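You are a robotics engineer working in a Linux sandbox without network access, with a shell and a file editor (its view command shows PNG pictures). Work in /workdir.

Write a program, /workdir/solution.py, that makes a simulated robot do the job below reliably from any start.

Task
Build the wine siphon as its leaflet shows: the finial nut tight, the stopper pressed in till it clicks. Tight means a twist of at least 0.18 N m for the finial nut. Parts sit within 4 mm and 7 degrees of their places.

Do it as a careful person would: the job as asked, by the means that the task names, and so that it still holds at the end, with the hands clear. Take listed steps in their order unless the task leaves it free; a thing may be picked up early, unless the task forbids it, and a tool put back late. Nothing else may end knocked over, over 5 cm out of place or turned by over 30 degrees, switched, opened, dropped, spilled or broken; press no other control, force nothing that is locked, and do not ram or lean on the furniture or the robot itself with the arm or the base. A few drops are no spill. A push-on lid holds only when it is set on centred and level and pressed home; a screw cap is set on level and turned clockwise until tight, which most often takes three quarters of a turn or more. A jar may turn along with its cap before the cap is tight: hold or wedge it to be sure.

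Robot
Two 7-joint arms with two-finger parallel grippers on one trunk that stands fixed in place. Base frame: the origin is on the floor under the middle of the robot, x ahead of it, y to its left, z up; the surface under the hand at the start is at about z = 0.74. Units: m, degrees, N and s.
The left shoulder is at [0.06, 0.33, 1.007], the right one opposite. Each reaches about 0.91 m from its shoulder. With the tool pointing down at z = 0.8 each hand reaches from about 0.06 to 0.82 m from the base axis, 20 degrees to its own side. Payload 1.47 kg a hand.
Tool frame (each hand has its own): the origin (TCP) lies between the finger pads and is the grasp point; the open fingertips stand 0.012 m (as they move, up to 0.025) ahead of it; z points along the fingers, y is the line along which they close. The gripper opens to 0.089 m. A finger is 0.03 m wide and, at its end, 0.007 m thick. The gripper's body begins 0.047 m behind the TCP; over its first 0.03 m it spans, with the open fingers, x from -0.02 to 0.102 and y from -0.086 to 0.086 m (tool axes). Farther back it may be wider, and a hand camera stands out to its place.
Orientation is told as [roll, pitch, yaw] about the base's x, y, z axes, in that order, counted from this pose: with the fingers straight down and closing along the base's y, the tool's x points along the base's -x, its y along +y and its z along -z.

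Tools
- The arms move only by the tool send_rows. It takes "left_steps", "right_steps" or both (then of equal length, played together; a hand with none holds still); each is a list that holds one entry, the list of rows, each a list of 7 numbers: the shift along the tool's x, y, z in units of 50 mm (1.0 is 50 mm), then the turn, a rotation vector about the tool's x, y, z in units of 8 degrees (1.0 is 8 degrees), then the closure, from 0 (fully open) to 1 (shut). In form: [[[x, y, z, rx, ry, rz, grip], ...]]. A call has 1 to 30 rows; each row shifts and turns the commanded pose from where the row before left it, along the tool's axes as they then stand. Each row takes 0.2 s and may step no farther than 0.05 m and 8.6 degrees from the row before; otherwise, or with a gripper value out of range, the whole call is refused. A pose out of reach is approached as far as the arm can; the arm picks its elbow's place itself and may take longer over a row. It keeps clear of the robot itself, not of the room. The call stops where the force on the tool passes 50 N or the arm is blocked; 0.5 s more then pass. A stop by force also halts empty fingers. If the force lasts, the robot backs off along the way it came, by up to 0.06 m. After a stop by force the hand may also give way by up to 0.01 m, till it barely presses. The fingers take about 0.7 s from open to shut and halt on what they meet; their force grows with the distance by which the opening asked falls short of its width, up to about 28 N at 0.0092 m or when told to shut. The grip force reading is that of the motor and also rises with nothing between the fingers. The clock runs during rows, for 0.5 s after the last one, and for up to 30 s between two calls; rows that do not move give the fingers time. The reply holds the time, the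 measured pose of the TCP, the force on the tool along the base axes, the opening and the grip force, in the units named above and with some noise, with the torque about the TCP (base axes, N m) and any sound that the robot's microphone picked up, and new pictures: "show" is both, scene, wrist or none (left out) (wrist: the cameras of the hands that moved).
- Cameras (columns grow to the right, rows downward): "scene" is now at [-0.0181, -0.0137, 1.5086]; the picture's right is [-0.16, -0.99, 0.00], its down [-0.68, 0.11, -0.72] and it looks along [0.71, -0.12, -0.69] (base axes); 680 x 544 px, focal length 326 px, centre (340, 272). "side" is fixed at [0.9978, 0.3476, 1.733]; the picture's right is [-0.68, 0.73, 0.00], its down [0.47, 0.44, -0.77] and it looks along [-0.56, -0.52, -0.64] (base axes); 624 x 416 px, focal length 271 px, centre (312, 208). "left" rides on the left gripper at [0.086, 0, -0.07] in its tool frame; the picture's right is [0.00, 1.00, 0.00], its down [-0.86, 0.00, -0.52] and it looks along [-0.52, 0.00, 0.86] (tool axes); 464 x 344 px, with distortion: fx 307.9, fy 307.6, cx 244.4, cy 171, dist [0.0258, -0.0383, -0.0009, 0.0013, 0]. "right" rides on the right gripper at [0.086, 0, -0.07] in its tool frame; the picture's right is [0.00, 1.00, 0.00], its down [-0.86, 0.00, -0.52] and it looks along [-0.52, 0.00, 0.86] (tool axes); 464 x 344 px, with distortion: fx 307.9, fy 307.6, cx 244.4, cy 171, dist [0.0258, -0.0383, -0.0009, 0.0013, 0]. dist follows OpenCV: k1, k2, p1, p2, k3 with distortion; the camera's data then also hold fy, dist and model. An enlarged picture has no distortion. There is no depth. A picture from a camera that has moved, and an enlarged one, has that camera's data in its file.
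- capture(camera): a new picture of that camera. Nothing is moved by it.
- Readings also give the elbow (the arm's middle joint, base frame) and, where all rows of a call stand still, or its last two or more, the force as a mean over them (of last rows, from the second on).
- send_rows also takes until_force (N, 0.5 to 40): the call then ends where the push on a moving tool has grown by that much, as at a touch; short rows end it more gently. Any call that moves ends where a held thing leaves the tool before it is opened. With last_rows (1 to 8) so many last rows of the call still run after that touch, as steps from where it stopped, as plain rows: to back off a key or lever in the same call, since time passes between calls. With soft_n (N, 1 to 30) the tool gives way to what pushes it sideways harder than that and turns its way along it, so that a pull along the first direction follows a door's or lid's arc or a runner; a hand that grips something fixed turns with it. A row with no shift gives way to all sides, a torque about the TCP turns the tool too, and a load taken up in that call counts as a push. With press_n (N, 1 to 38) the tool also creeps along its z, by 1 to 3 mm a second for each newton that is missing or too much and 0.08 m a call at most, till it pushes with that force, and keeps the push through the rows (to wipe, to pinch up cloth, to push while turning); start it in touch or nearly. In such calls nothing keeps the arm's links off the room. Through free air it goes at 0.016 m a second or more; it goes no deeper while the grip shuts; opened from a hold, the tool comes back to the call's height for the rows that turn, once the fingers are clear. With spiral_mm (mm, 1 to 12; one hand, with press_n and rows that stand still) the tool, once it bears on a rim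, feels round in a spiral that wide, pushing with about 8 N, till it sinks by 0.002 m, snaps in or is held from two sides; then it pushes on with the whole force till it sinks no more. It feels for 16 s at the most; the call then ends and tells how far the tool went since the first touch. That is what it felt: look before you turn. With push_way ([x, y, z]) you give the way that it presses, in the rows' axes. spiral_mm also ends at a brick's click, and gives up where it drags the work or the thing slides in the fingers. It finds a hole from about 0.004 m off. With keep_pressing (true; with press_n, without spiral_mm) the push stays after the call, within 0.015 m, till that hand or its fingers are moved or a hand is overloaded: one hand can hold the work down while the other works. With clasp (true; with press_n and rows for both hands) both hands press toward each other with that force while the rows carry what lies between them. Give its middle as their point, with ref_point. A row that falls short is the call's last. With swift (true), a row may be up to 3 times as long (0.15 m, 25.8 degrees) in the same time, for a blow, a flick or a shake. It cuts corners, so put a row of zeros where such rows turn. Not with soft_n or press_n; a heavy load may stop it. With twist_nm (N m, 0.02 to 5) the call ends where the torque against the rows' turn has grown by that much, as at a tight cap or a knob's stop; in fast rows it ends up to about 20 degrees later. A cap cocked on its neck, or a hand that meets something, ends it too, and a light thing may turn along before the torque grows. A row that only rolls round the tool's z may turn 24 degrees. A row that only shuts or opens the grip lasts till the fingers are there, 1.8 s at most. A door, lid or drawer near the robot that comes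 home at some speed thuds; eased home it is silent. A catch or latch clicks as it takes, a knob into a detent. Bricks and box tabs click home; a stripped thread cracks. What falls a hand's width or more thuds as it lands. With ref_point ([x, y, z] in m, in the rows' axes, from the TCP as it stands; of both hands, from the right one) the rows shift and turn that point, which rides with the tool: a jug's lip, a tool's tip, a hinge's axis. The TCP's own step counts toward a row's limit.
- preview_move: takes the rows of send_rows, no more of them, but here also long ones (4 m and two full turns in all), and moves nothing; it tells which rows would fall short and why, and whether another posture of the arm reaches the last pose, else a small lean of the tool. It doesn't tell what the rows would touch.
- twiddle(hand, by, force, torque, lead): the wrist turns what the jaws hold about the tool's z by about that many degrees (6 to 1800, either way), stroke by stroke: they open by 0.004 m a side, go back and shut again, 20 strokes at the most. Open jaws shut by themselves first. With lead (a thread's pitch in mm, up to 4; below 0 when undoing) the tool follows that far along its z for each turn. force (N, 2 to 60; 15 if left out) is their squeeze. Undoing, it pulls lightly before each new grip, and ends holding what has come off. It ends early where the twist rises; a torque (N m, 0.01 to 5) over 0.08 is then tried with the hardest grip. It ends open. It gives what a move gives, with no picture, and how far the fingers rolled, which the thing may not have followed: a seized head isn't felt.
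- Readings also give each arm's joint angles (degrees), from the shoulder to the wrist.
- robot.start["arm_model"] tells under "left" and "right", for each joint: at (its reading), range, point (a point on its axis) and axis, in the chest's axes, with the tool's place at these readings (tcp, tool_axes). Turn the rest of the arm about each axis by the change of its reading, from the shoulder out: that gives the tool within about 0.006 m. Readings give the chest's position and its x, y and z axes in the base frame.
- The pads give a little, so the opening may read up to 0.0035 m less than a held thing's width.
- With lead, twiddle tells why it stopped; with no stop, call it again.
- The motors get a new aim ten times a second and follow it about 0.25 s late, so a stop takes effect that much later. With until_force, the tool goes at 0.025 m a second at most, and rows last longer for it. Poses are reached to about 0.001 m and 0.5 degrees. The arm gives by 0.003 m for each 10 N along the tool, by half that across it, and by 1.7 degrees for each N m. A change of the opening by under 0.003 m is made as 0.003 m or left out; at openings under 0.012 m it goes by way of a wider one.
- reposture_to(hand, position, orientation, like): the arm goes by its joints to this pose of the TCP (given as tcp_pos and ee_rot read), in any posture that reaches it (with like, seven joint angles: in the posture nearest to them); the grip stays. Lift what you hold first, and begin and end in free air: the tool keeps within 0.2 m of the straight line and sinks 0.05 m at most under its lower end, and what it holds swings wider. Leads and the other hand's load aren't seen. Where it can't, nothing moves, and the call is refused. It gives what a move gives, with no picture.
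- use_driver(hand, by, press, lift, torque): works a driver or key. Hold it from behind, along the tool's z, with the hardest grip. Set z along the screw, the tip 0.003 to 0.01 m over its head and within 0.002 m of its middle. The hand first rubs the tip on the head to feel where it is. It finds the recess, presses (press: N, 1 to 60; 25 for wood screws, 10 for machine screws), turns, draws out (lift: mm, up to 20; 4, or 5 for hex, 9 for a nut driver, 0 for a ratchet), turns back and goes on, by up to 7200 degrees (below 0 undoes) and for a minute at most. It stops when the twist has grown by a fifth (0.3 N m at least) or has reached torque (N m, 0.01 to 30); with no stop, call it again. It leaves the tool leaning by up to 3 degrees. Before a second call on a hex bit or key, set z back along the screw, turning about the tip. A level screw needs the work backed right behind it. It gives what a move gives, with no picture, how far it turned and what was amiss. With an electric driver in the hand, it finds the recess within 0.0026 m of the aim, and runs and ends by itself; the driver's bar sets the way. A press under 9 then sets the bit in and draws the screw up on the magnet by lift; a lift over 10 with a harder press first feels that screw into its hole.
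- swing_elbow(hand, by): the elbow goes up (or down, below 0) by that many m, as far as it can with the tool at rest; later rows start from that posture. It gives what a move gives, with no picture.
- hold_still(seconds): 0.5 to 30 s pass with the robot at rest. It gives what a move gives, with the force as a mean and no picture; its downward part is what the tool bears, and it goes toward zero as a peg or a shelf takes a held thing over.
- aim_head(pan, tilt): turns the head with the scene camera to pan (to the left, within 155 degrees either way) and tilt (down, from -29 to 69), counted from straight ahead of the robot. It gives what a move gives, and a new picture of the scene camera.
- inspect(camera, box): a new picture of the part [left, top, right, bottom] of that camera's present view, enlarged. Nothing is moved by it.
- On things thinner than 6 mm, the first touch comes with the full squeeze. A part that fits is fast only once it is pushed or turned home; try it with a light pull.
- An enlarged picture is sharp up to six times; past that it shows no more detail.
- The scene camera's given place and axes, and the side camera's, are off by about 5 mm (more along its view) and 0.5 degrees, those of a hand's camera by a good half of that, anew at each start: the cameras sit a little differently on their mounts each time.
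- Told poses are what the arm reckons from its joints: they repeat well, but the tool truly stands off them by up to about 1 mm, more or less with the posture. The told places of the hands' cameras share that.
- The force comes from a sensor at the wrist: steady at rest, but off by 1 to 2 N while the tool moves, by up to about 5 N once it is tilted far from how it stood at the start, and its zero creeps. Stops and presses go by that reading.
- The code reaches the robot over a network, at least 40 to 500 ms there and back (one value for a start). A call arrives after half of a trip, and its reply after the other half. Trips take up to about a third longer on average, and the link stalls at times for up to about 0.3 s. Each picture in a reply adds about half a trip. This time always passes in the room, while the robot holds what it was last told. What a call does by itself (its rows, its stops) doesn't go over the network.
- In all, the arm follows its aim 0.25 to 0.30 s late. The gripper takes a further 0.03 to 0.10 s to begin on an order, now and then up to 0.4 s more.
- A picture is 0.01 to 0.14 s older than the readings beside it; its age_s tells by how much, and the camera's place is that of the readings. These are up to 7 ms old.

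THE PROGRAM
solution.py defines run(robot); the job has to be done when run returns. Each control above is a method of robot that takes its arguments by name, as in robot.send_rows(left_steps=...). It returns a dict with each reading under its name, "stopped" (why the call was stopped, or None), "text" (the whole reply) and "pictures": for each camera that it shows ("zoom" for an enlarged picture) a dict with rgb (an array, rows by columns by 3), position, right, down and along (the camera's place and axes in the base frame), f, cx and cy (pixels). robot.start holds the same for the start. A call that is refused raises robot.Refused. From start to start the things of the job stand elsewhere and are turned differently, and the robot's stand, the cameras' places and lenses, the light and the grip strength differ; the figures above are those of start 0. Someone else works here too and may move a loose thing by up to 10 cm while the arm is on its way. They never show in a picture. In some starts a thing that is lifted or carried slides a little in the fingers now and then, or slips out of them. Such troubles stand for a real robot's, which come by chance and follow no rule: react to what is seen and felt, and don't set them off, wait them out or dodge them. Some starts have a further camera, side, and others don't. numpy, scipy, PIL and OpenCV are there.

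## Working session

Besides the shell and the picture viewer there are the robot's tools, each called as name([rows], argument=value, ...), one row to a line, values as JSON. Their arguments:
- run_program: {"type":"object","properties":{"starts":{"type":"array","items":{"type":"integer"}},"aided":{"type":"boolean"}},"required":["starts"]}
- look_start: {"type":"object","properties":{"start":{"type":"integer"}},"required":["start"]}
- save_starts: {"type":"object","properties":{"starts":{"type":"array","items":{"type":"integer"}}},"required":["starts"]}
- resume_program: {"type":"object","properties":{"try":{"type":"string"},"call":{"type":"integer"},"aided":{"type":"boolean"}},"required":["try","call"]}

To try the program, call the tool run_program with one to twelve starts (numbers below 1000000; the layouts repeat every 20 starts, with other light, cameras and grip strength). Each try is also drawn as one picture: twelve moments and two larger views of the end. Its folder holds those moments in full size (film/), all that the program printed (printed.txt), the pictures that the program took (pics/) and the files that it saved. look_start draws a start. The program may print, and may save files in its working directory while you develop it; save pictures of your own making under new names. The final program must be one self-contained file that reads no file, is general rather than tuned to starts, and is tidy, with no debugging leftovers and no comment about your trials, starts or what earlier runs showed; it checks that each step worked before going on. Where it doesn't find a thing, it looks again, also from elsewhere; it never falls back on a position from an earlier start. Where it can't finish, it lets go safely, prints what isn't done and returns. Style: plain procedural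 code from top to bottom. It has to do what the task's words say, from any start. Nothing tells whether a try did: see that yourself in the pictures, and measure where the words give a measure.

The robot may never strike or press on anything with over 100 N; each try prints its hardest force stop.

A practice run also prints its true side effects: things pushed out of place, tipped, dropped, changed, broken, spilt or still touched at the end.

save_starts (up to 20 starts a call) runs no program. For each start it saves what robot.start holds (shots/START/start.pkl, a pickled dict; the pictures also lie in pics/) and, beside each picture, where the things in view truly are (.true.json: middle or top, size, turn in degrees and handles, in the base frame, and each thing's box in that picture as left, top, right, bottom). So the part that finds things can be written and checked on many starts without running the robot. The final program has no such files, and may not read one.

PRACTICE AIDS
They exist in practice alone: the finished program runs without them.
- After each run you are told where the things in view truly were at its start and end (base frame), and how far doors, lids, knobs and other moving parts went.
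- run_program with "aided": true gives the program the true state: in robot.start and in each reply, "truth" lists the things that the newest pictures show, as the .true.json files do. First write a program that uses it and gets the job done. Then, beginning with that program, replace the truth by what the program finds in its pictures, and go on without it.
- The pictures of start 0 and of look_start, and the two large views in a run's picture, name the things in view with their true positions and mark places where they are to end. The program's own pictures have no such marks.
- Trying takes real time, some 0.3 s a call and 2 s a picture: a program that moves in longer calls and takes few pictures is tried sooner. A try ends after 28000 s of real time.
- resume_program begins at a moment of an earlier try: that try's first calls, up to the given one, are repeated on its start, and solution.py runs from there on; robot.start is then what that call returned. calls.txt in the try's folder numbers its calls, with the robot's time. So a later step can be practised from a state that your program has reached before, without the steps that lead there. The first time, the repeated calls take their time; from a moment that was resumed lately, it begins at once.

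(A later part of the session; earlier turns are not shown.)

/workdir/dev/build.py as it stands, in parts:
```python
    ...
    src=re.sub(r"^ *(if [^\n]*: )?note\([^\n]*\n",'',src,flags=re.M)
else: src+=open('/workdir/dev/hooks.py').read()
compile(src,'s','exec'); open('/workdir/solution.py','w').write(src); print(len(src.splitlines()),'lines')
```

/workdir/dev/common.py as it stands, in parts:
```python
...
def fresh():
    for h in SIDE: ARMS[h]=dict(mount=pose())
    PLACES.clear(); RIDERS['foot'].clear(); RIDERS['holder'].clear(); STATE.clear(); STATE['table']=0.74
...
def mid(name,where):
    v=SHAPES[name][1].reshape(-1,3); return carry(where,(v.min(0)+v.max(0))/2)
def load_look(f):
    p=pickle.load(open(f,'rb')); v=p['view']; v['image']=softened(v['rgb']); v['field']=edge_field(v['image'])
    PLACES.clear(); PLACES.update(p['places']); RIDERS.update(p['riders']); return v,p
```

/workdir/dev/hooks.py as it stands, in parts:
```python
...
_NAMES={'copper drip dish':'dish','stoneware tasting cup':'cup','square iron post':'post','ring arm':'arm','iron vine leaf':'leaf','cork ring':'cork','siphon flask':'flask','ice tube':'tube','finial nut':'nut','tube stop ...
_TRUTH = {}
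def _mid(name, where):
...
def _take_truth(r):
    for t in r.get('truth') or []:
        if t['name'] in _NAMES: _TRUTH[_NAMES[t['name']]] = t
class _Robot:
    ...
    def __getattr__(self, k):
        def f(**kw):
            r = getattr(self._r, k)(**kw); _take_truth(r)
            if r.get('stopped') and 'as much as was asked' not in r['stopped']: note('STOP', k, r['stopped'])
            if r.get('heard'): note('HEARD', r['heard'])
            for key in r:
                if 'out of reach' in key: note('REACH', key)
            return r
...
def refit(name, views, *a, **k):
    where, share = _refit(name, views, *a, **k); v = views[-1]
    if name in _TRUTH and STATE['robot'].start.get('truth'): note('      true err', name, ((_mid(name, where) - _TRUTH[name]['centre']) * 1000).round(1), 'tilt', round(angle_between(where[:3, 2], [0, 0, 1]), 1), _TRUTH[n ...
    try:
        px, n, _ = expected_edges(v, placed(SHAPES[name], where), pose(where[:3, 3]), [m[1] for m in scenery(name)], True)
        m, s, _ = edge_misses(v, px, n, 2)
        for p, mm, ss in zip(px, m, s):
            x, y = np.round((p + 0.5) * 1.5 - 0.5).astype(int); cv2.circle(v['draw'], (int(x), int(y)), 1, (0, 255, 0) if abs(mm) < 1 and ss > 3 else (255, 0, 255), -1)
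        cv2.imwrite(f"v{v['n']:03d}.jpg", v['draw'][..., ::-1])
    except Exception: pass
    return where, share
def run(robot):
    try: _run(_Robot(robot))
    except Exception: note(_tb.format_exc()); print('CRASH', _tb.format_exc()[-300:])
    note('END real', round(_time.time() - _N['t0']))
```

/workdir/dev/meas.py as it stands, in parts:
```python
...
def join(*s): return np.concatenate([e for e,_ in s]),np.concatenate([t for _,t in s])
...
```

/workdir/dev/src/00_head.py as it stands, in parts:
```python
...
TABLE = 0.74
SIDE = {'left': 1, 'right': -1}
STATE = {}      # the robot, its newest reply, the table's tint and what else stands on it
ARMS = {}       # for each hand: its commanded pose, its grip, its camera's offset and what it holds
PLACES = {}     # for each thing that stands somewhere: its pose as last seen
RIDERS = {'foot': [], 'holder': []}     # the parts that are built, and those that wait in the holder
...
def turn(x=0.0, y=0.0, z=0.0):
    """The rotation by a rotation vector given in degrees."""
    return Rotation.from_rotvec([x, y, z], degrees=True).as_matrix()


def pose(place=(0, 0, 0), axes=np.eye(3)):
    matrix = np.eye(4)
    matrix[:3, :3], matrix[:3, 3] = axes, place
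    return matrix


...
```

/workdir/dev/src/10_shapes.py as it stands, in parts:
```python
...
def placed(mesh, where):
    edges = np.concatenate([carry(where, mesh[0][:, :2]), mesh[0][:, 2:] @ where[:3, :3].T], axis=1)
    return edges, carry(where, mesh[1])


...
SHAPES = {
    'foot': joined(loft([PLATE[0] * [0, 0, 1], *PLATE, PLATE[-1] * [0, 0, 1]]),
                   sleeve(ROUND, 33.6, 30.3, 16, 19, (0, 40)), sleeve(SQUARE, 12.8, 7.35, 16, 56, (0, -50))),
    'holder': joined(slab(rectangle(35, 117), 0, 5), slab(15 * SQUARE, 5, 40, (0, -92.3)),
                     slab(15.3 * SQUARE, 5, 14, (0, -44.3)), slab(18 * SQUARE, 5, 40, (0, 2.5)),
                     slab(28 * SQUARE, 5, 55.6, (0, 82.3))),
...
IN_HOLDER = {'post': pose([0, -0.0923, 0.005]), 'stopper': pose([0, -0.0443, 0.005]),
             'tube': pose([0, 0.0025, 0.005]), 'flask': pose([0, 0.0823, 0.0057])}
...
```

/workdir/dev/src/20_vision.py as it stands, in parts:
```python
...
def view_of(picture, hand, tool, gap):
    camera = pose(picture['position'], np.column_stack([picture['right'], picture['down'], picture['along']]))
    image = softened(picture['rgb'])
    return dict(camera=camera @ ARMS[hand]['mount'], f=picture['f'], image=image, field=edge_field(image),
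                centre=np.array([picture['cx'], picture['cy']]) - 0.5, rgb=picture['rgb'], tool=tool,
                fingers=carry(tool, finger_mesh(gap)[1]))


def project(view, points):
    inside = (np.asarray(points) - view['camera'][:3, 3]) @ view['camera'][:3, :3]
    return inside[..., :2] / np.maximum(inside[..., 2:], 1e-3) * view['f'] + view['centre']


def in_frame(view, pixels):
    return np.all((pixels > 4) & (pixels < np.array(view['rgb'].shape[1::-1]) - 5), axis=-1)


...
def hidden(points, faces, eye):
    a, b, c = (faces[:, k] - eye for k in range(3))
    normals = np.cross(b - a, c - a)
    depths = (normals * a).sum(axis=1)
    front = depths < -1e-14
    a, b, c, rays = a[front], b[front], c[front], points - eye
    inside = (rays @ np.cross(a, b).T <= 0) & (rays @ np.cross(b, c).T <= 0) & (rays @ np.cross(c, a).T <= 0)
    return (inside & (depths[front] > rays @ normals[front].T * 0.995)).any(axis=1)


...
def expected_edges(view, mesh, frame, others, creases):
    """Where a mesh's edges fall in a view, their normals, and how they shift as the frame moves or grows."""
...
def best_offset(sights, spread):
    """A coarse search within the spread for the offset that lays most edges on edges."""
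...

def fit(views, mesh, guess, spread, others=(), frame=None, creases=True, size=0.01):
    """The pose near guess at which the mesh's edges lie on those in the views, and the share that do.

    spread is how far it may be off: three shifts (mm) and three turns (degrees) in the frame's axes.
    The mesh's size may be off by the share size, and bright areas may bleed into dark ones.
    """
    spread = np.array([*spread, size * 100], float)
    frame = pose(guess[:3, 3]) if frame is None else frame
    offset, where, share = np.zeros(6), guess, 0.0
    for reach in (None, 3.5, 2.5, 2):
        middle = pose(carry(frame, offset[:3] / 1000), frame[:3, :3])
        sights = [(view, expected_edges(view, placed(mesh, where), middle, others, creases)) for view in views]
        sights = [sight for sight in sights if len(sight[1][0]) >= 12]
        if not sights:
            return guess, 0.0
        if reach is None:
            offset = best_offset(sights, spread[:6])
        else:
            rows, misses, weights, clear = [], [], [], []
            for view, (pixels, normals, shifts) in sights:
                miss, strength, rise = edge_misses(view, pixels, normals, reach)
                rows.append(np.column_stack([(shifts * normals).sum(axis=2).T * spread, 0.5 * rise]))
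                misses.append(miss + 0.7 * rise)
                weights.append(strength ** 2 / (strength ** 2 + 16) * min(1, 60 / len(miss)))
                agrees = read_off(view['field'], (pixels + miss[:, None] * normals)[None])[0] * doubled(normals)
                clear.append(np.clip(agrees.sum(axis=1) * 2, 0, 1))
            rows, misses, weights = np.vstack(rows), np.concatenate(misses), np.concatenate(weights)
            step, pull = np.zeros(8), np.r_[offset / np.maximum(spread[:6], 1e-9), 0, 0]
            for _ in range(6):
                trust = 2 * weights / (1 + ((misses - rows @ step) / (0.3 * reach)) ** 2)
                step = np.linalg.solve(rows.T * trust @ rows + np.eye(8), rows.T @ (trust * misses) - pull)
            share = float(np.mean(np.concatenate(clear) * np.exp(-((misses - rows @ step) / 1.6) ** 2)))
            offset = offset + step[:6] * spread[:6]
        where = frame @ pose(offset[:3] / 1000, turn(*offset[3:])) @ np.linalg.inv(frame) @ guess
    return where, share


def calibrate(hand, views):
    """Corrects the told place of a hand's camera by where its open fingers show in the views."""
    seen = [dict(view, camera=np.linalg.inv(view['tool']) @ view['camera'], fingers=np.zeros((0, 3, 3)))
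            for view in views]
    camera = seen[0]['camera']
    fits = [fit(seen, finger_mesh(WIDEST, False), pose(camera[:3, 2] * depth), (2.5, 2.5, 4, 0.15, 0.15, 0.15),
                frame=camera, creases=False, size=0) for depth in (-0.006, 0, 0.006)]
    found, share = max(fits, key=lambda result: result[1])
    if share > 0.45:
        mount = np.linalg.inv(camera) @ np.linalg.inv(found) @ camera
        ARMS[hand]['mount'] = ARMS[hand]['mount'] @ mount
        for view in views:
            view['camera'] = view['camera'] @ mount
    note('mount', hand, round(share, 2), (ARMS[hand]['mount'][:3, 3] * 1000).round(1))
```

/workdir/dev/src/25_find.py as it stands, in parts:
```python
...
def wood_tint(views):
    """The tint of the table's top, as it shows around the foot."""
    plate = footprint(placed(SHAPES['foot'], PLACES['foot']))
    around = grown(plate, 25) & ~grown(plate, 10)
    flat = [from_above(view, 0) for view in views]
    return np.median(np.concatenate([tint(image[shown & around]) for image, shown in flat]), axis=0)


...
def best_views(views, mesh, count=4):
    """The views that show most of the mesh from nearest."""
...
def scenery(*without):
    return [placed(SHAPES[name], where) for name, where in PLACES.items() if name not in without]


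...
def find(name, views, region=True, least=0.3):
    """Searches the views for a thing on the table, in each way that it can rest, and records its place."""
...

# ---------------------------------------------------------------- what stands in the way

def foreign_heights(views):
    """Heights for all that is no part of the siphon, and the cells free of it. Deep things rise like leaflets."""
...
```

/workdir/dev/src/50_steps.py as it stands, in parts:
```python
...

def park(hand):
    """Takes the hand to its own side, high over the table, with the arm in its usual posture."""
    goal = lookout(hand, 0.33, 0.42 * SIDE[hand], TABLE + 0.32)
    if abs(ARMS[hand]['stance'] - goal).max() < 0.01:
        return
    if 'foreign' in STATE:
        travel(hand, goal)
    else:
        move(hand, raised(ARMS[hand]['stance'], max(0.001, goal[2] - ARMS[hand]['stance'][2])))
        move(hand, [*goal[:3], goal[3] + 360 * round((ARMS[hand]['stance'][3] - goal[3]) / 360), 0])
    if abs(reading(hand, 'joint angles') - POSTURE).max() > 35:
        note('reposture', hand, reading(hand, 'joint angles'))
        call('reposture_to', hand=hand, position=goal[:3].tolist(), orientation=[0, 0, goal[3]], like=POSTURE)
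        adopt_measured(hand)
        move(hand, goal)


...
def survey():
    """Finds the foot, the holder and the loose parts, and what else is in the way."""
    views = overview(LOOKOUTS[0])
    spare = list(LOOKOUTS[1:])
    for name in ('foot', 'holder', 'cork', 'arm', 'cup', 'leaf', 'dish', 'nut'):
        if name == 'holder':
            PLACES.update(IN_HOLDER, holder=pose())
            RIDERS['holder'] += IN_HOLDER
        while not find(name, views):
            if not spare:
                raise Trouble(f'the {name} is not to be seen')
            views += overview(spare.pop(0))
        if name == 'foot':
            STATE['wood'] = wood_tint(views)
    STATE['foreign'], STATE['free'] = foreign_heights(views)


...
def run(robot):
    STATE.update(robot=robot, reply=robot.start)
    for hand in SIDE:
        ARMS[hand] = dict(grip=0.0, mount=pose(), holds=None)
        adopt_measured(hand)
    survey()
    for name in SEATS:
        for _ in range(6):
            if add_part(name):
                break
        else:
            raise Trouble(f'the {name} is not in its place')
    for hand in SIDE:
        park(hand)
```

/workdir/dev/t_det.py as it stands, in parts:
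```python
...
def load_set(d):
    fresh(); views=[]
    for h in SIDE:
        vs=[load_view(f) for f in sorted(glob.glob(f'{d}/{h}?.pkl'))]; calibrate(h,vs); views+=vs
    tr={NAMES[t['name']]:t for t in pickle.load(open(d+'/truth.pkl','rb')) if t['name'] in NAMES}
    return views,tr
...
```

```bash
cd /workdir; cat > dev/lg.py <<'E'
import sys,re
# compact log: lg.py run [fromLook] [toLook] [-v]
d=sys.argv[1]; a=[int(x) for x in sys.argv[2:] if x.isdigit()]; lo=a[0] if a else 0; hi=a[1] if len(a)>1 else 999; out=[]
for l in open(f'/workdir/runs/{d}/log.txt'):
    m=re.match(r'\s*[\d.]+ L(\d+) (.*)',l)
    if not m:
        if 'Error' in l or 'Trouble' in l: out.append(l.strip())
        continue
    if not lo<=int(m[1])<=hi: continue
    t=re.sub(r'\s+',' ',m[2]).replace('[ ','[').replace(' ]',']').replace('-0. ','0 ').replace('0. ','0 ')
    if t.startswith(' true err'):
        if '-v' in sys.argv: out[-1]+=' TRUE'+t[t.index('['):]
    elif t.startswith('refit') and '-v' not in sys.argv: continue
    else: out.append(f'L{m[1]} {t}'[:200])
print('\n'.join(out))
E
python3 dev/lg.py 015_start2 19 -v
```

```text
L19 refit holder 0.7 [-0.8 -2. 0.] [0 0 -0.1] TRUE[-0.8 -1.6 -0.2] tilt 0.0 0
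L19 refit post 0.64 [0.3 1.3 0.] [-0.1 0.1 0.1] TRUE[-0.9 -0.3 -0.5] tilt 0.1 0
L20 refit holder 0.7 [0.1 -0.1 0.] [0 0 -0.1] TRUE[-0.7 -1.7 -0.2] tilt 0.0 0
L20 refit post 0.68 [0.1 0.4 0.] [0 0.1 -0.] TRUE[-0.9 -0.1 -0.5] tilt 0.2 0
L20 gripped post 0.014 [-0.5 0.3 0.5 -0.1 0.2] [0 0.5 -0.4]
L21 refit post 0.74 [0.1 -0.5 0.3] [0 0.3 0.] TRUE[0.1 0.8 1.] tilt 0.3 0
L21 refit post 0.85 [0 -2.3 -3.7] [-0.2 0.2 -0.3] TRUE[0 -1.1 -3.] tilt 0.3 0
L21 SLID
L21 refit foot 0.78 [-0.8 -1.9 0.] [0 0 0.1] TRUE[-0.8 -0.6 0.] tilt 0.0 0
L22 refit post 0.86 [-0.2 -0.1 -0.] [0 0 0.1] TRUE[-0.3 -1.9 -2.4] tilt 0.4 0
L22 refit post 0.85 [-0.2 -0.9 -0.8] [0.1 0 0.2] TRUE[-0.3 -2.6 -3.2] tilt 0.3 0
L22 refit foot 0.77 [-0.1 0 0.] [0 0 -0.1] TRUE[-0.9 -0.7 0.] tilt 0.0 0
L22 insert post
L22 lower 3 True 7.5 [-0.6 -1.2 -0.1]
L22 lower 3.5 False -1.6 [-0.3 -0.1 0.3]
L23 refit post 0.79 [0 0 -0.] [-0.3 0.4 0.1] TRUE[-0.5 -0.4 -0.5] tilt 0.4 0
L23 refit post 0.79 [-0.2 -0.5 -2.4] [0 0.5 -0.3] TRUE[-0.6 -1.2 -2.9] tilt 0.5 0
L23 sits post 0.79 [0 0 -0.] 0.4 0.1
L23 plan arm right [0.401 -0.213 0.767 -264.188 0.] [0.53 -0.104 0.884 -90.077 0.] [-1. 0 20.4]
L24 refit arm 0.8 [-1. 0.3 0.] [0 0 -0.] TRUE[-1. -1.1 0.] tilt 0.0 0
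L25 refit arm 0.68 [0.1 -1. 0.] [0 0 0.] TRUE[-0.9 -2.2 0.] tilt 0.0 0
L25 gripped arm 0.012 [-0.2 0.5 -0.1 0.1 0.3] [0.3 0.5 0.]
L26 refit arm 0.6 [-0.4 0.3 -0.5] [-0.4 -0.1 -0.] TRUE[-0.6 0.5 -1.6] tilt 0.6 0
L26 refit arm 0.79 [-0.5 -0.9 -1.9] [-0.3 -0.3 -0.] TRUE[-0.7 -0.7 -2.9] tilt 0.5 0
L26 SLID
L26 refit foot 0.74 [-0.3 0.7 0.] [0 0 -0.] TRUE[-1.3 0 0.] tilt 0.0 0
L26 refit post 0.97 [0.2 -0.2 -0.] [0 0.1 -0.] TRUE[-0.8 0.1 -0.5] tilt 0.5 0
L27 refit arm 0.78 [0.2 -0.2 0.1] [0.1 0 -0.1] TRUE[0.3 -0.5 -2.4] tilt 0.2 0
L27 refit arm 0.79 [0.2 -0.5 -0.2] [0.1 0 -0.1] TRUE[0.3 -0.8 -2.7] tilt 0.2 0
L27 refit foot 0.69 [0.3 -0.1 0.] [0 0 0.1] TRUE[-1. -0.1 0.] tilt 0.0 0
L27 refit post 0.99 [0 0.1 0.] [0 0 -0.] TRUE[-0.5 0.2 -0.5] tilt 0.5 0
L27 insert arm
L27 lower 3 False -0.8 [0 0.3 -0.3]
L28 refit arm 0.76 [-0.4 0.1 -0.] [-4.4 1.9 -0.1] TRUE[-0.1 -0.5 -2.3] tilt 4.8 5
L28 refit arm 0.79 [-0.4 -0.5 -1.1] [-4.1 2.1 -0.1] TRUE[-0.1 -1.2 -3.2] tilt 4.6 5
L28 sits arm 0.76 [-0.4 0.1 -0.] 4.8 -0.0
L28 plan leaf right [0.414 -0.062 0.77 -105.768 0.] [0.526 -0.14 0.899 -0.024 0.] [-4. 0 21.5]
L29 refit leaf 0.73 [-0.7 -0.5 0.] [0 0 -0.8] TRUE[-0.5 -0.5 0.] tilt 0.0 0
L30 refit leaf 0.61 [0.1 1.1 0.] [0 0 -0.1] TRUE[-0.4 0.6 0.] tilt 0.0 0
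L30 gripped leaf 0.0241 [0 -0.9 -0.7 0 -0.3] [0 0.5 0.1]
L31 refit leaf 0.62 [-0.4 0.2 -0.7] [0.2 0.4 0.3] TRUE[-2.3 -0.2 -1.2] tilt 0.4 0
L31 refit leaf 0.7 [1.7 0.2 -3.1] [-0.3 0.7 -0.1] TRUE[-0.3 -0.2 -3.4] tilt 0.7 0
L31 SLID
L31 refit foot 0.77 [0.2 0 0.] [0 0 -0.1] TRUE[-0.7 -0.1 0.] tilt 0.0 0
L31 refit post 0.72 [-1.1 1. 0.] [-0.4 0 0.] TRUE[-1.4 -0.3 -0.5] tilt 0.8 1
L32 refit leaf 0.7 [0.1 0 0.] [-0.1 0 -0.1] TRUE[-0.5 0.4 -3.4] tilt 0.5 1
L32 refit leaf 0.7 [0.5 0 -0.4] [-0.3 0 -0.4] TRUE[-0.1 0.4 -3.7] tilt 0.7 1
L32 refit foot 0.75 [-0.1 -0.2 0.] [0 0 0.1] TRUE[-0.9 -0.3 0.] tilt 0.0 0
L32 refit post 0.77 [0.2 0.3 0.] [-0.2 0 -0.4] TRUE[-1.3 -0.4 -0.5] tilt 0.9 1
L32 insert leaf
L32 lower 3 False -0.3 [0.3 -0.1 0.1]
L33 refit leaf 0.7 [2. 0.1 0.1] [12.9 2.3 -0.5] TRUE[1.2 0.1 -4.6] tilt 13.1 14
L33 refit leaf 0.7 [0.7 0.2 2.] [13.2 2.3 -0.3] TRUE[0 0.2 -2.9] tilt 13.4 14
L33 sits leaf 0.7 [2. 0.1 0.1] 13.1 -0.8
L33 plan nut right [0.507 -0.366 0.772 -90.698 35.] [0.365 -0.428 0.77 -105. -55.] [2.5 0 21.4]
L34 refit nut 0.74 [-0.4 2.1 0.] [0 0 0.6] TRUE[-1.2 1.4 0.4] tilt 90.0 90
L35 refit nut 0.68 [0.2 1.5 0.] [0 0 0.2] TRUE[-1.1 2.9 0.4] tilt 90.0 90
L35 gripped nut 0.0269 [0.1 0 -1.1 -0.2 -0.1] [-0.3 0.6 0.9]
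L36 refit nut 0.56 [-0.2 0 -0.4] [1.8 -0.6 -0.] TRUE[-1. -2.4 0.9] tilt 1.6 0
L36 refit nut 0.65 [-0.1 0.9 -3.7] [5.8 -1.6 0.1] TRUE[-0.9 -1.4 -2.4] tilt 5.7 0
L36 SLID
L36 lower 3 False 0.2 [0.4 0.2 0.5]
L37 refit nut 0.26 [-2.4 -6.4 0.] [0 0 0.] TRUE[-5.4 -5.4 0.6] tilt 0.0 0
L37 find nut [[1.25, 0.82], [0.66, 0.29], [0.64, 0.28]] [0.3713 -0.4124 0.74]
L37 plan nut right [0.371 -0.412 0.771 -60 0.] [0.529 -0.138 0.922 -45.028 0.] [0 0 11.7]
L38 refit nut 0.74 [0.2 1.4 0.] [0 0 0.] TRUE[-1.5 0.1 0.6] tilt 0.0 0
L39 refit nut 0.79 [-0.2 0.4 0.] [0 0 0.] TRUE[-1.7 0.5 0.6] tilt 0.0 0
L39 gripped nut 0.0263 [-0.2 0.2 0 0.1 -0.1] [0 0.8 0.]
L40 refit nut 0.6 [-0.2 -0.1 -0.5] [-0.1 -0.1 0.] TRUE[-0.5 0.9 -1.7] tilt 0.2 0
L40 refit nut 0.65 [1.4 -1.6 -2.7] [0 0.2 0.1] TRUE[1.1 -0.6 -3.9] tilt 0.3 0
L40 refit foot 0.67 [-0.2 0.2 0.] [0 0 0.1] TRUE[-1.1 0 0.] tilt 0.0 0
L40 refit post 0.58 [0 0.6 0.] [-0.1 -0.1 0.5] TRUE[-1.3 0.4 -0.5] tilt 0.9 1
L41 refit nut 0.64 [-0.2 -0.1 -0.5] [-0.1 -0.1 0.] TRUE[-1.2 0.6 -1.5] tilt 0.2 0
L41 refit nut 0.68 [1.3 -1.6 -2.7] [0 0.1 0.] TRUE[0.4 -1. -3.7] tilt 0.2 0
L41 refit foot 0.66 [0.2 -0.2 0.] [0 0 -0.1] TRUE[-0.9 -0.2 0.] tilt 0.0 0
L41 refit post 0.63 [0 0.2 0.] [-0.1 -0.1 1.1] TRUE[-1.2 0.2 -0.5] tilt 1.0 1
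L41 insert nut
L41 lower 3 False -1.3 [0.1 0.1 -0.4]
L41 STOP twiddle the grip shut on nothing
L41 HEARD thud
L41 twiddle 270.0 the grip shut on nothing [2.1 -0.1 -3.6 -89.9 0.1]
L41 STOP twiddle the jaws are shut, and hold nothing
L41 twiddle 270.0 the jaws are shut, and hold nothing [-0.9 0 -0.7 -0.3 -0.2]
L41 STOP twiddle the jaws are shut, and hold nothing
L41 twiddle 270.0 the jaws are shut, and hold nothing [0.2 -0.1 -0.6 0.2 0.1]
L41 STOP twiddle the jaws are shut, and hold nothing
L41 twiddle 270.0 the jaws are shut, and hold nothing [0.3 0.5 -0.6 0.2 -0.2]
L41 STOP twiddle the jaws are shut, and hold nothing
L41 twiddle 270.0 the jaws are shut, and hold nothing [0 -0.2 -0.6 -0.3 -0.2]
L41 STOP twiddle the jaws are shut, and hold nothing
L41 twiddle 270.0 the jaws are shut, and hold nothing [0.2 0.7 -0.7 0.2 0.1]
L41 STOP twiddle the jaws are shut, and hold nothing
L41 twiddle 270.0 the jaws are shut, and hold nothing [-0.3 -0.1 -0.9 -0.3 0.1]
L41 STOP twiddle the jaws are shut, and hold nothing
L41 twiddle 270.0 the jaws are shut, and hold nothing [-0.3 -0.1 -0.9 0.2 0.1]
L42 refit nut 0.23 [-1.7 1.5 -0.] [-0.3 0 0.] TRUE[19.5 -32. 129.5] tilt 0.3 90
L42 refit nut 0.43 [-0.6 3.8 -9.5] [-2.1 -9.9 -0.] TRUE[17.6 -29.1 119.8] tilt 10.1 90
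L42 sits nut 0.43 [-0.6 3.8 -9.5] 10.1 0.2
L42 plan nut right [0.525 -0.133 0.904 -29.882 0.] [0.529 -0.138 0.922 -30.068 0.] [0 0 11.7]
L43 refit foot 0.71 [-0.6 0.3 0.] [0 0 -0.] TRUE[-1.5 0.1 0.] tilt 0.0 0
L43 refit nut 0.38 [-1.7 -0.8 0.] [-0.1 0 -0.] TRUE[15.9 -29.9 119.8] tilt 10.2 90
L44 refit foot 0.71 [0.1 0.1 0.] [0 0 0.1] TRUE[-1.4 0.2 0.] tilt 0.0 0
L44 refit nut 0.33 [-0.4 -0.4 -0.] [0 0 0.] TRUE[15.5 -30.3 119.8] tilt 10.2 90
L44 gripped nut 0.0056 [-0.3 0.5 -2.1 0.1 -0.1] [-0.8 -1.3 4.1]
L44 Traceback (most recent call last):
raise Trouble(f'the fingers closed to {gap * 1000:.0f} mm on the {name}')
<run_path>.Trouble: the fingers closed to 6 mm on the nut
L44 END real 629
```

```bash
cd /workdir/dev; grep mount ../runs/015_start2/log.txt; cat > t_bias.py <<'E'
exec(open('/workdir/dev/common.py').read())
fresh(); rows={}
for f in sorted(glob.glob(f'/workdir/runs/{sys.argv[1]}/v*.pkl'))[:41]:
    v,p=load_look(f)
    for name in ('foot','dish','cork','arm','leaf','cup','flask','post','nut'):
        if name not in PLACES or name not in p['truth']: continue
        w=PLACES[name]; c=mid(name,w)
        if not in_frame(v,project(v,c)) or np.linalg.norm(c-p['truth'][name]['centre'])>0.006 or p['truth'][name]['tilt']>1: continue
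        others=[m[1] for m in scenery(name)]
        for _ in range(2): w,s=fit([v],SHAPES[name],w,(4,4,4,0.1,0.1,1),others,pose(c),size=0)
        if s<0.55: continue
        R=v['camera'][:3,:3]; e=R.T@(mid(name,w)-p['truth'][name]['centre'])*1000; q=R.T@(c-v['camera'][:3,3])*1000
        rows.setdefault((p['hand'],name),[]).append([q[2],*(e-q*0)])
for k,r in sorted(rows.items()):
    r=np.array(r); print(k,' '.join(f'{a:.0f}:{d:.1f}' for a,b,c,d in r[np.argsort(r[:,0])]))
E
python3 t_bias.py 015_start2
```

```text
  27.3 L4 mount left 0.7 [0.5 0.8 0.6]
  44.9 L8 mount right 0.62 [ 0.4 -0.2 -1.9]
('left', 'cup') 127:2.7 127:6.2 154:2.3 171:1.5 206:1.9 239:-8.3
('left', 'dish') 122:1.2 122:1.4 140:1.2 155:1.6 163:1.5 189:0.4 191:1.6 196:0.6
('left', 'flask') 213:1.1
('left', 'foot') 119:1.9 141:1.9 148:2.2 153:1.8 174:2.0 181:2.0
('right', 'arm') 114:3.3 116:2.9 134:1.7 185:1.6 299:2.6 324:2.6 330:2.6 494:1.2
('right', 'cork') 221:3.4 253:2.3 272:3.9 276:1.6 401:1.6 458:-0.3
('right', 'cup') 200:3.0 201:2.0 235:1.6 239:3.8 241:3.9 270:4.0 310:-3.6 362:-1.2
('right', 'dish') 158:3.8 219:2.0 253:-1.5 254:-13.7 256:-1.6 257:-3.1 258:-3.3 288:-6.6 328:1.5
('right', 'foot') 174:4.2 207:2.6 229:2.5 231:-3.6 232:2.1 234:2.8 237:2.6 239:2.1 253:2.6 254:2.4 263:1.5 271:1.1 283:2.5 344:1.8 396:3.2
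('right', 'leaf') 129:3.5 133:3.2 145:3.8 197:4.0 237:2.8 243:3.0 273:3.2 274:2.1 354:0.8 406:2.7
('right', 'nut') 117:5.0 118:4.5 125:5.5 153:4.6 205:5.8
('right', 'post') 138:4.7 142:4.4 196:6.6 199:3.8 205:1.9 206:2.1 212:0.4 212:4.9 233:4.2 236:4.8 247:4.8 249:1.4
```

```bash
cd /workdir/dev; python3 - <<'E'
s=open('src/20_vision.py').read()
s=s.replace('''    offset, where, share = np.zeros(6), guess, 0.0
''','''    offset, where, share = np.zeros(7), guess, 0.0
''').replace('''        sights = [(view, expected_edges(view, placed(mesh, where), middle, others, creases)) for view in views]
''','''        there = placed(mesh, where)
        there[0][:, :2] += (there[0][:, :2] - middle[:3, 3]) * offset[6] / 100
        there[1][:] += (there[1] - middle[:3, 3]) * offset[6] / 100
        sights = [(view, expected_edges(view, there, middle, others, creases)) for view in views]
''').replace("offset = best_offset(sights, spread[:6])","offset[:6] = best_offset(sights, spread[:6])").replace("np.r_[offset / np.maximum(spread[:6], 1e-9), 0, 0]","np.r_[offset / np.maximum(spread, 1e-9), 0]").replace("offset = offset + step[:6] * spread[:6]","offset = offset + step[:7] * spread").replace("turn(*offset[3:])) @ np.linalg.inv(frame)","turn(*offset[3:6])) @ np.linalg.inv(frame)").replace("size=0.01)","size=0.015)")
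s=s.replace('''    if share > 0.45:
        mount = np.linalg.inv(camera) @ np.linalg.inv(found) @ camera
        ARMS[hand]['mount'] = ARMS[hand]['mount'] @ mount
        for view in views:
            view['camera'] = view['camera'] @ mount
''','''    if share > 0.45:
        shift_camera(hand, views, np.linalg.inv(camera) @ np.linalg.inv(found) @ camera)
''').replace('''def calibrate(''','''def shift_camera(hand, views, by):
    ARMS[hand]['mount'] = ARMS[hand]['mount'] @ by
    for view in views:
        view['camera'] = view['camera'] @ by


def calibrate(''')
s=s.replace("rgb=picture['rgb'], tool=tool,","rgb=picture['rgb'], hand=hand, tool=tool,")
# cheaper occlusion: only faces that lie near the rays
s=s.replace('''    front = depths < -1e-14
    a, b, c, rays = a[front], b[front], c[front], points - eye
''','''    rays = points - eye
    middle = rays.mean(axis=0) if len(rays) else np.ones(3)
    spans = [corner @ middle / np.linalg.norm(corner, axis=1) for corner in (a, b, c, rays)]
    front = depths < -1e-14
    a, b, c = a[front], b[front], c[front]
''') if False else s
open('src/20_vision.py','w').write(s)
s=open('src/25_find.py').read()
s=s.replace('''# ---------------------------------------------------------------- what stands''','''def calibrate_depth(hand, views):
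    """Slides a hand's camera along its axis until the things that it shows stand on the table."""
    views, slides = [view for view in views if view['hand'] == hand], []
    for name in ('foot', 'holder', 'cork', 'arm', 'leaf', 'dish'):
        others = [mesh[1] for mesh in scenery(name)]
        for view in best_views(views, placed(SHAPES[name], PLACES[name])):
            where, share = fit([view], SHAPES[name], PLACES[name], (4, 4, 5, 0.3, 0.3, 1), others, size=0)
            slides += [(TABLE - where[2, 3]) / view['camera'][2, 2]] * (share > 0.5) * (2 if name == 'foot' else 1)
    shift_camera(hand, views, pose([0, 0, np.median([0, *slides])]))
    note('depth', hand, (np.sort(slides) * 1000).round(1))


# ---------------------------------------------------------------- what stands''')
open('src/25_find.py','w').write(s)
s=open('src/50_steps.py').read()
s=s.replace("    STATE['foreign'], STATE['free'] = foreign_heights(views)\n","    for hand in SIDE:\n        calibrate_depth(hand, views)\n    STATE['foreign'], STATE['free'] = foreign_heights(views)\n")
s=s.replace("        park(hand)\n        calibrate(hand, views[hand])\n","        park(hand)\n        if not PLACES:\n            calibrate(hand, views[hand])\n")
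open('src/50_steps.py','w').write(s)
s=open('hooks.py').read()
s=s.replace("            r = getattr(self._r, k)(**kw); _take_truth(r)","            t0 = _time.time(); r = getattr(self._r, k)(**kw); _take_truth(r); _T[k] = _T.get(k, 0) + _time.time() - t0").replace("_TRUTH = {}","_TRUTH = {}; _T = {}").replace("round(_time.time() - _N['t0']))","round(_time.time() - _N['t0']), {k: round(v) for k, v in _T.items()}, 'cpu', round(_time.process_time()))")
open('hooks.py','w').write(s)
E
cat > t_fit.py <<'E'
__name__='x'; exec(open('/workdir/dev/t_det.py').read())
def note(*a):
    if a[0]=='depth': print(*a)
import cProfile,pstats
def one(d):
    views,tr=load_set(d); t=time.time(); out=[]
    for name in ['foot','holder','cork','arm','cup','leaf','dish','nut']:
        if name=='holder': PLACES.update(IN_HOLDER,holder=pose()); RIDERS['holder']+=IN_HOLDER
        if not find(name,views): out.append(name+' NONE'); continue
        if name=='foot': STATE['wood']=wood_tint(views)
        if name not in tr: continue
        e=(mid(name,PLACES[name])-tr[name]['centre'])*1000
        if np.linalg.norm(e)>4: out.append(f"{name} "+','.join(f'{x:.0f}' for x in e))
    for h in SIDE: calibrate_depth(h,views)
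    STATE['foreign'],free=foreign_heights(views)
    pickle.dump((dict(PLACES),STATE['foreign'],free),open(d+'/world.pkl','wb'))
    print(d[-2:],' | '.join(out),round(time.time()-t),flush=True)
ds=sorted(glob.glob('/workdir/runs/01[23]_*'))
cProfile.run('one(ds[0])','/tmp/p'); pstats.Stats('/tmp/p').sort_stats('cumtime').print_stats(14)
for d in ds[1:]: one(d)
E
python3 t_fit.py | cut -c1-150
```

```text
depth left [-7.4 -5.8 -5.8 -4.9 -4.9 -4.  -3.4 -3.  -2.5 -1.1 -1. ]
depth right [-8.4 -4.1 -3.  -2.3 -2.3 -2.1 -1.5 -1.5 -1.4 -1.2 -1.2 -1.2 -1.  -0.6 -0.1  0.4  0.4  0.4  0.4]
t0 dish -2,5,0 28
Sun Dec 27 12:47:07 2026    /tmp/p

         1079326 function calls (1079274 primitive calls) in 29.423 seconds

   Ordered by: cumulative time
   List reduced from 408 to 14 due to restriction <14>

   ncalls  tottime  percall  cumtime  percall filename:lineno(function)
        1    0.000    0.000   29.423   29.423 {built-in method builtins.exec}
        1    0.000    0.000   29.423   29.423 <string>:1(<module>)
        1    0.005    0.005   29.423   29.423 /workdir/dev/t_fit.py:5(one)
        8    0.049    0.006   24.731    3.091 solution:530(find)
        9    1.362    0.151   11.936    1.326 solution:456(proposals)
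       74    0.235    0.003    7.985    0.108 solution:316(fit)
        8    1.361    0.170    7.238    0.905 solution:440(bare_wood)
    13949    5.867    0.000    5.867    0.000 {method 'reduce' of 'numpy.ufunc' objects}
     1258    5.161    0.004    5.161    0.004 {built-in method scipy.fft._pocketfft.pypocketfft.c2c}
        9    0.243    0.027    4.695    0.522 solution:419(edge_map)
      752    0.232    0.000    4.051    0.005 solution:261(expected_edges)


depth left [-7.9 -1.7 -1.3 -0.8 -0.8 -0.4 -0.3 -0.2  0.2  0.3  1.2  1.2]
depth right [-6.3 -5.7 -2.  -2.  -1.3 -1.  -0.9 -0.5 -0.5  0.   0.4  1.3  1.3]
21  25
depth left [-5.3 -2.5 -2.5 -1.3 -1.  -1.  -0.9 -0.9 -0.1  0.1  2. ]
depth right [-6.8 -3.1 -2.7 -1.9 -1.3 -1.2 -0.5 -0.5 -0.4  0.7  0.7]
22  23
depth left [-1.4 -1.4 -1.2 -0.7 -0.7  0.   0.2  0.7  0.8]
depth right [-4.8 -3.8 -1.7 -1.5 -1.4 -1.4 -0.9 -0.5 -0.4  0.2  0.3  1.1  1.1  1.4  1.4  1.9  1.9  2.1  2.1]
23  22
depth left [0.2 0.5 0.5 0.7 0.7 1.  1.6 1.6 1.8 2.1]
depth right [-6.4 -6.3 -4.3 -2.7 -2.6 -2.4 -1.9 -1.8 -1.2 -0.6 -0.5 -0.1 -0.1  0.6  0.6]
24  23
depth left [-7.6 -5.4 -5.2 -4.  -2.2 -2.2 -2.2 -2.2 -2.2 -2.  -1.3 -0.7 -0.7 -0.4  0.1  2. ]
depth right [-6.5 -1.7 -1.2 -0.7 -0.7 -0.4 -0.2 -0.   0.   0.3  0.6  0.7  1.1  1.1  2.2  2.2]
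25  24
depth left [-1.9 -1.9 -1.7 -1.3 -1.3 -0.7 -0.6 -0.3  0.1  0.1  0.3  0.5  0.9]
depth right [-5.7 -4.7 -4.  -3.9 -3.6 -3.6 -3.6 -3.6 -3.5 -3.  -2.8 -2.6 -2.6 -1.6 -1.5 -1.  -1.  -1.   0.6  1.9]
26  23
depth left [-4.2 -2.4 -1.6 -1.3 -1.1 -1.1 -0.7  0.3  0.4  0.4  0.7  0.7  0.8  0.8  1.5]
depth right [-6.8 -4.1 -1.9 -1.6 -1.4 -1.   0.   0.   0.9  1.7  1.7]
27  24
depth left [-0.8 -0.8 -0.7 -0.7 -0.6 -0.3 -0.3  0.7  0.9  1.3  1.4  1.5]
depth right [-7.4 -3.7 -3.  -2.7 -2.3 -2.2 -2.  -1.9 -1.4 -1.1 -0.7 -0.7 -0.4  0.3  0.3]
28  24
depth left [-5.4 -3.8 -2.3 -2.3 -2.3 -1.2 -1.2 -1.1 -1.  -0.9 -0.8 -0.1]
depth right [-4.4 -3.2 -2.7 -2.7 -2.4 -2.1 -2.  -1.6 -1.3 -1.  -1.  -0.9 -0.8 -0.3  1.1  1.1]
29  23
depth left [-1.9 -1.8 -1.8 -1.6 -1.6 -1.1 -0.1  0.3  0.6]
depth right [-6.3 -5.4 -4.4 -2.8 -2.  -1.4 -1.2 -0.9 -0.5  0.   0.   0.2  0.2  0.6  0.6]
30 nut -3,3,0 24
```

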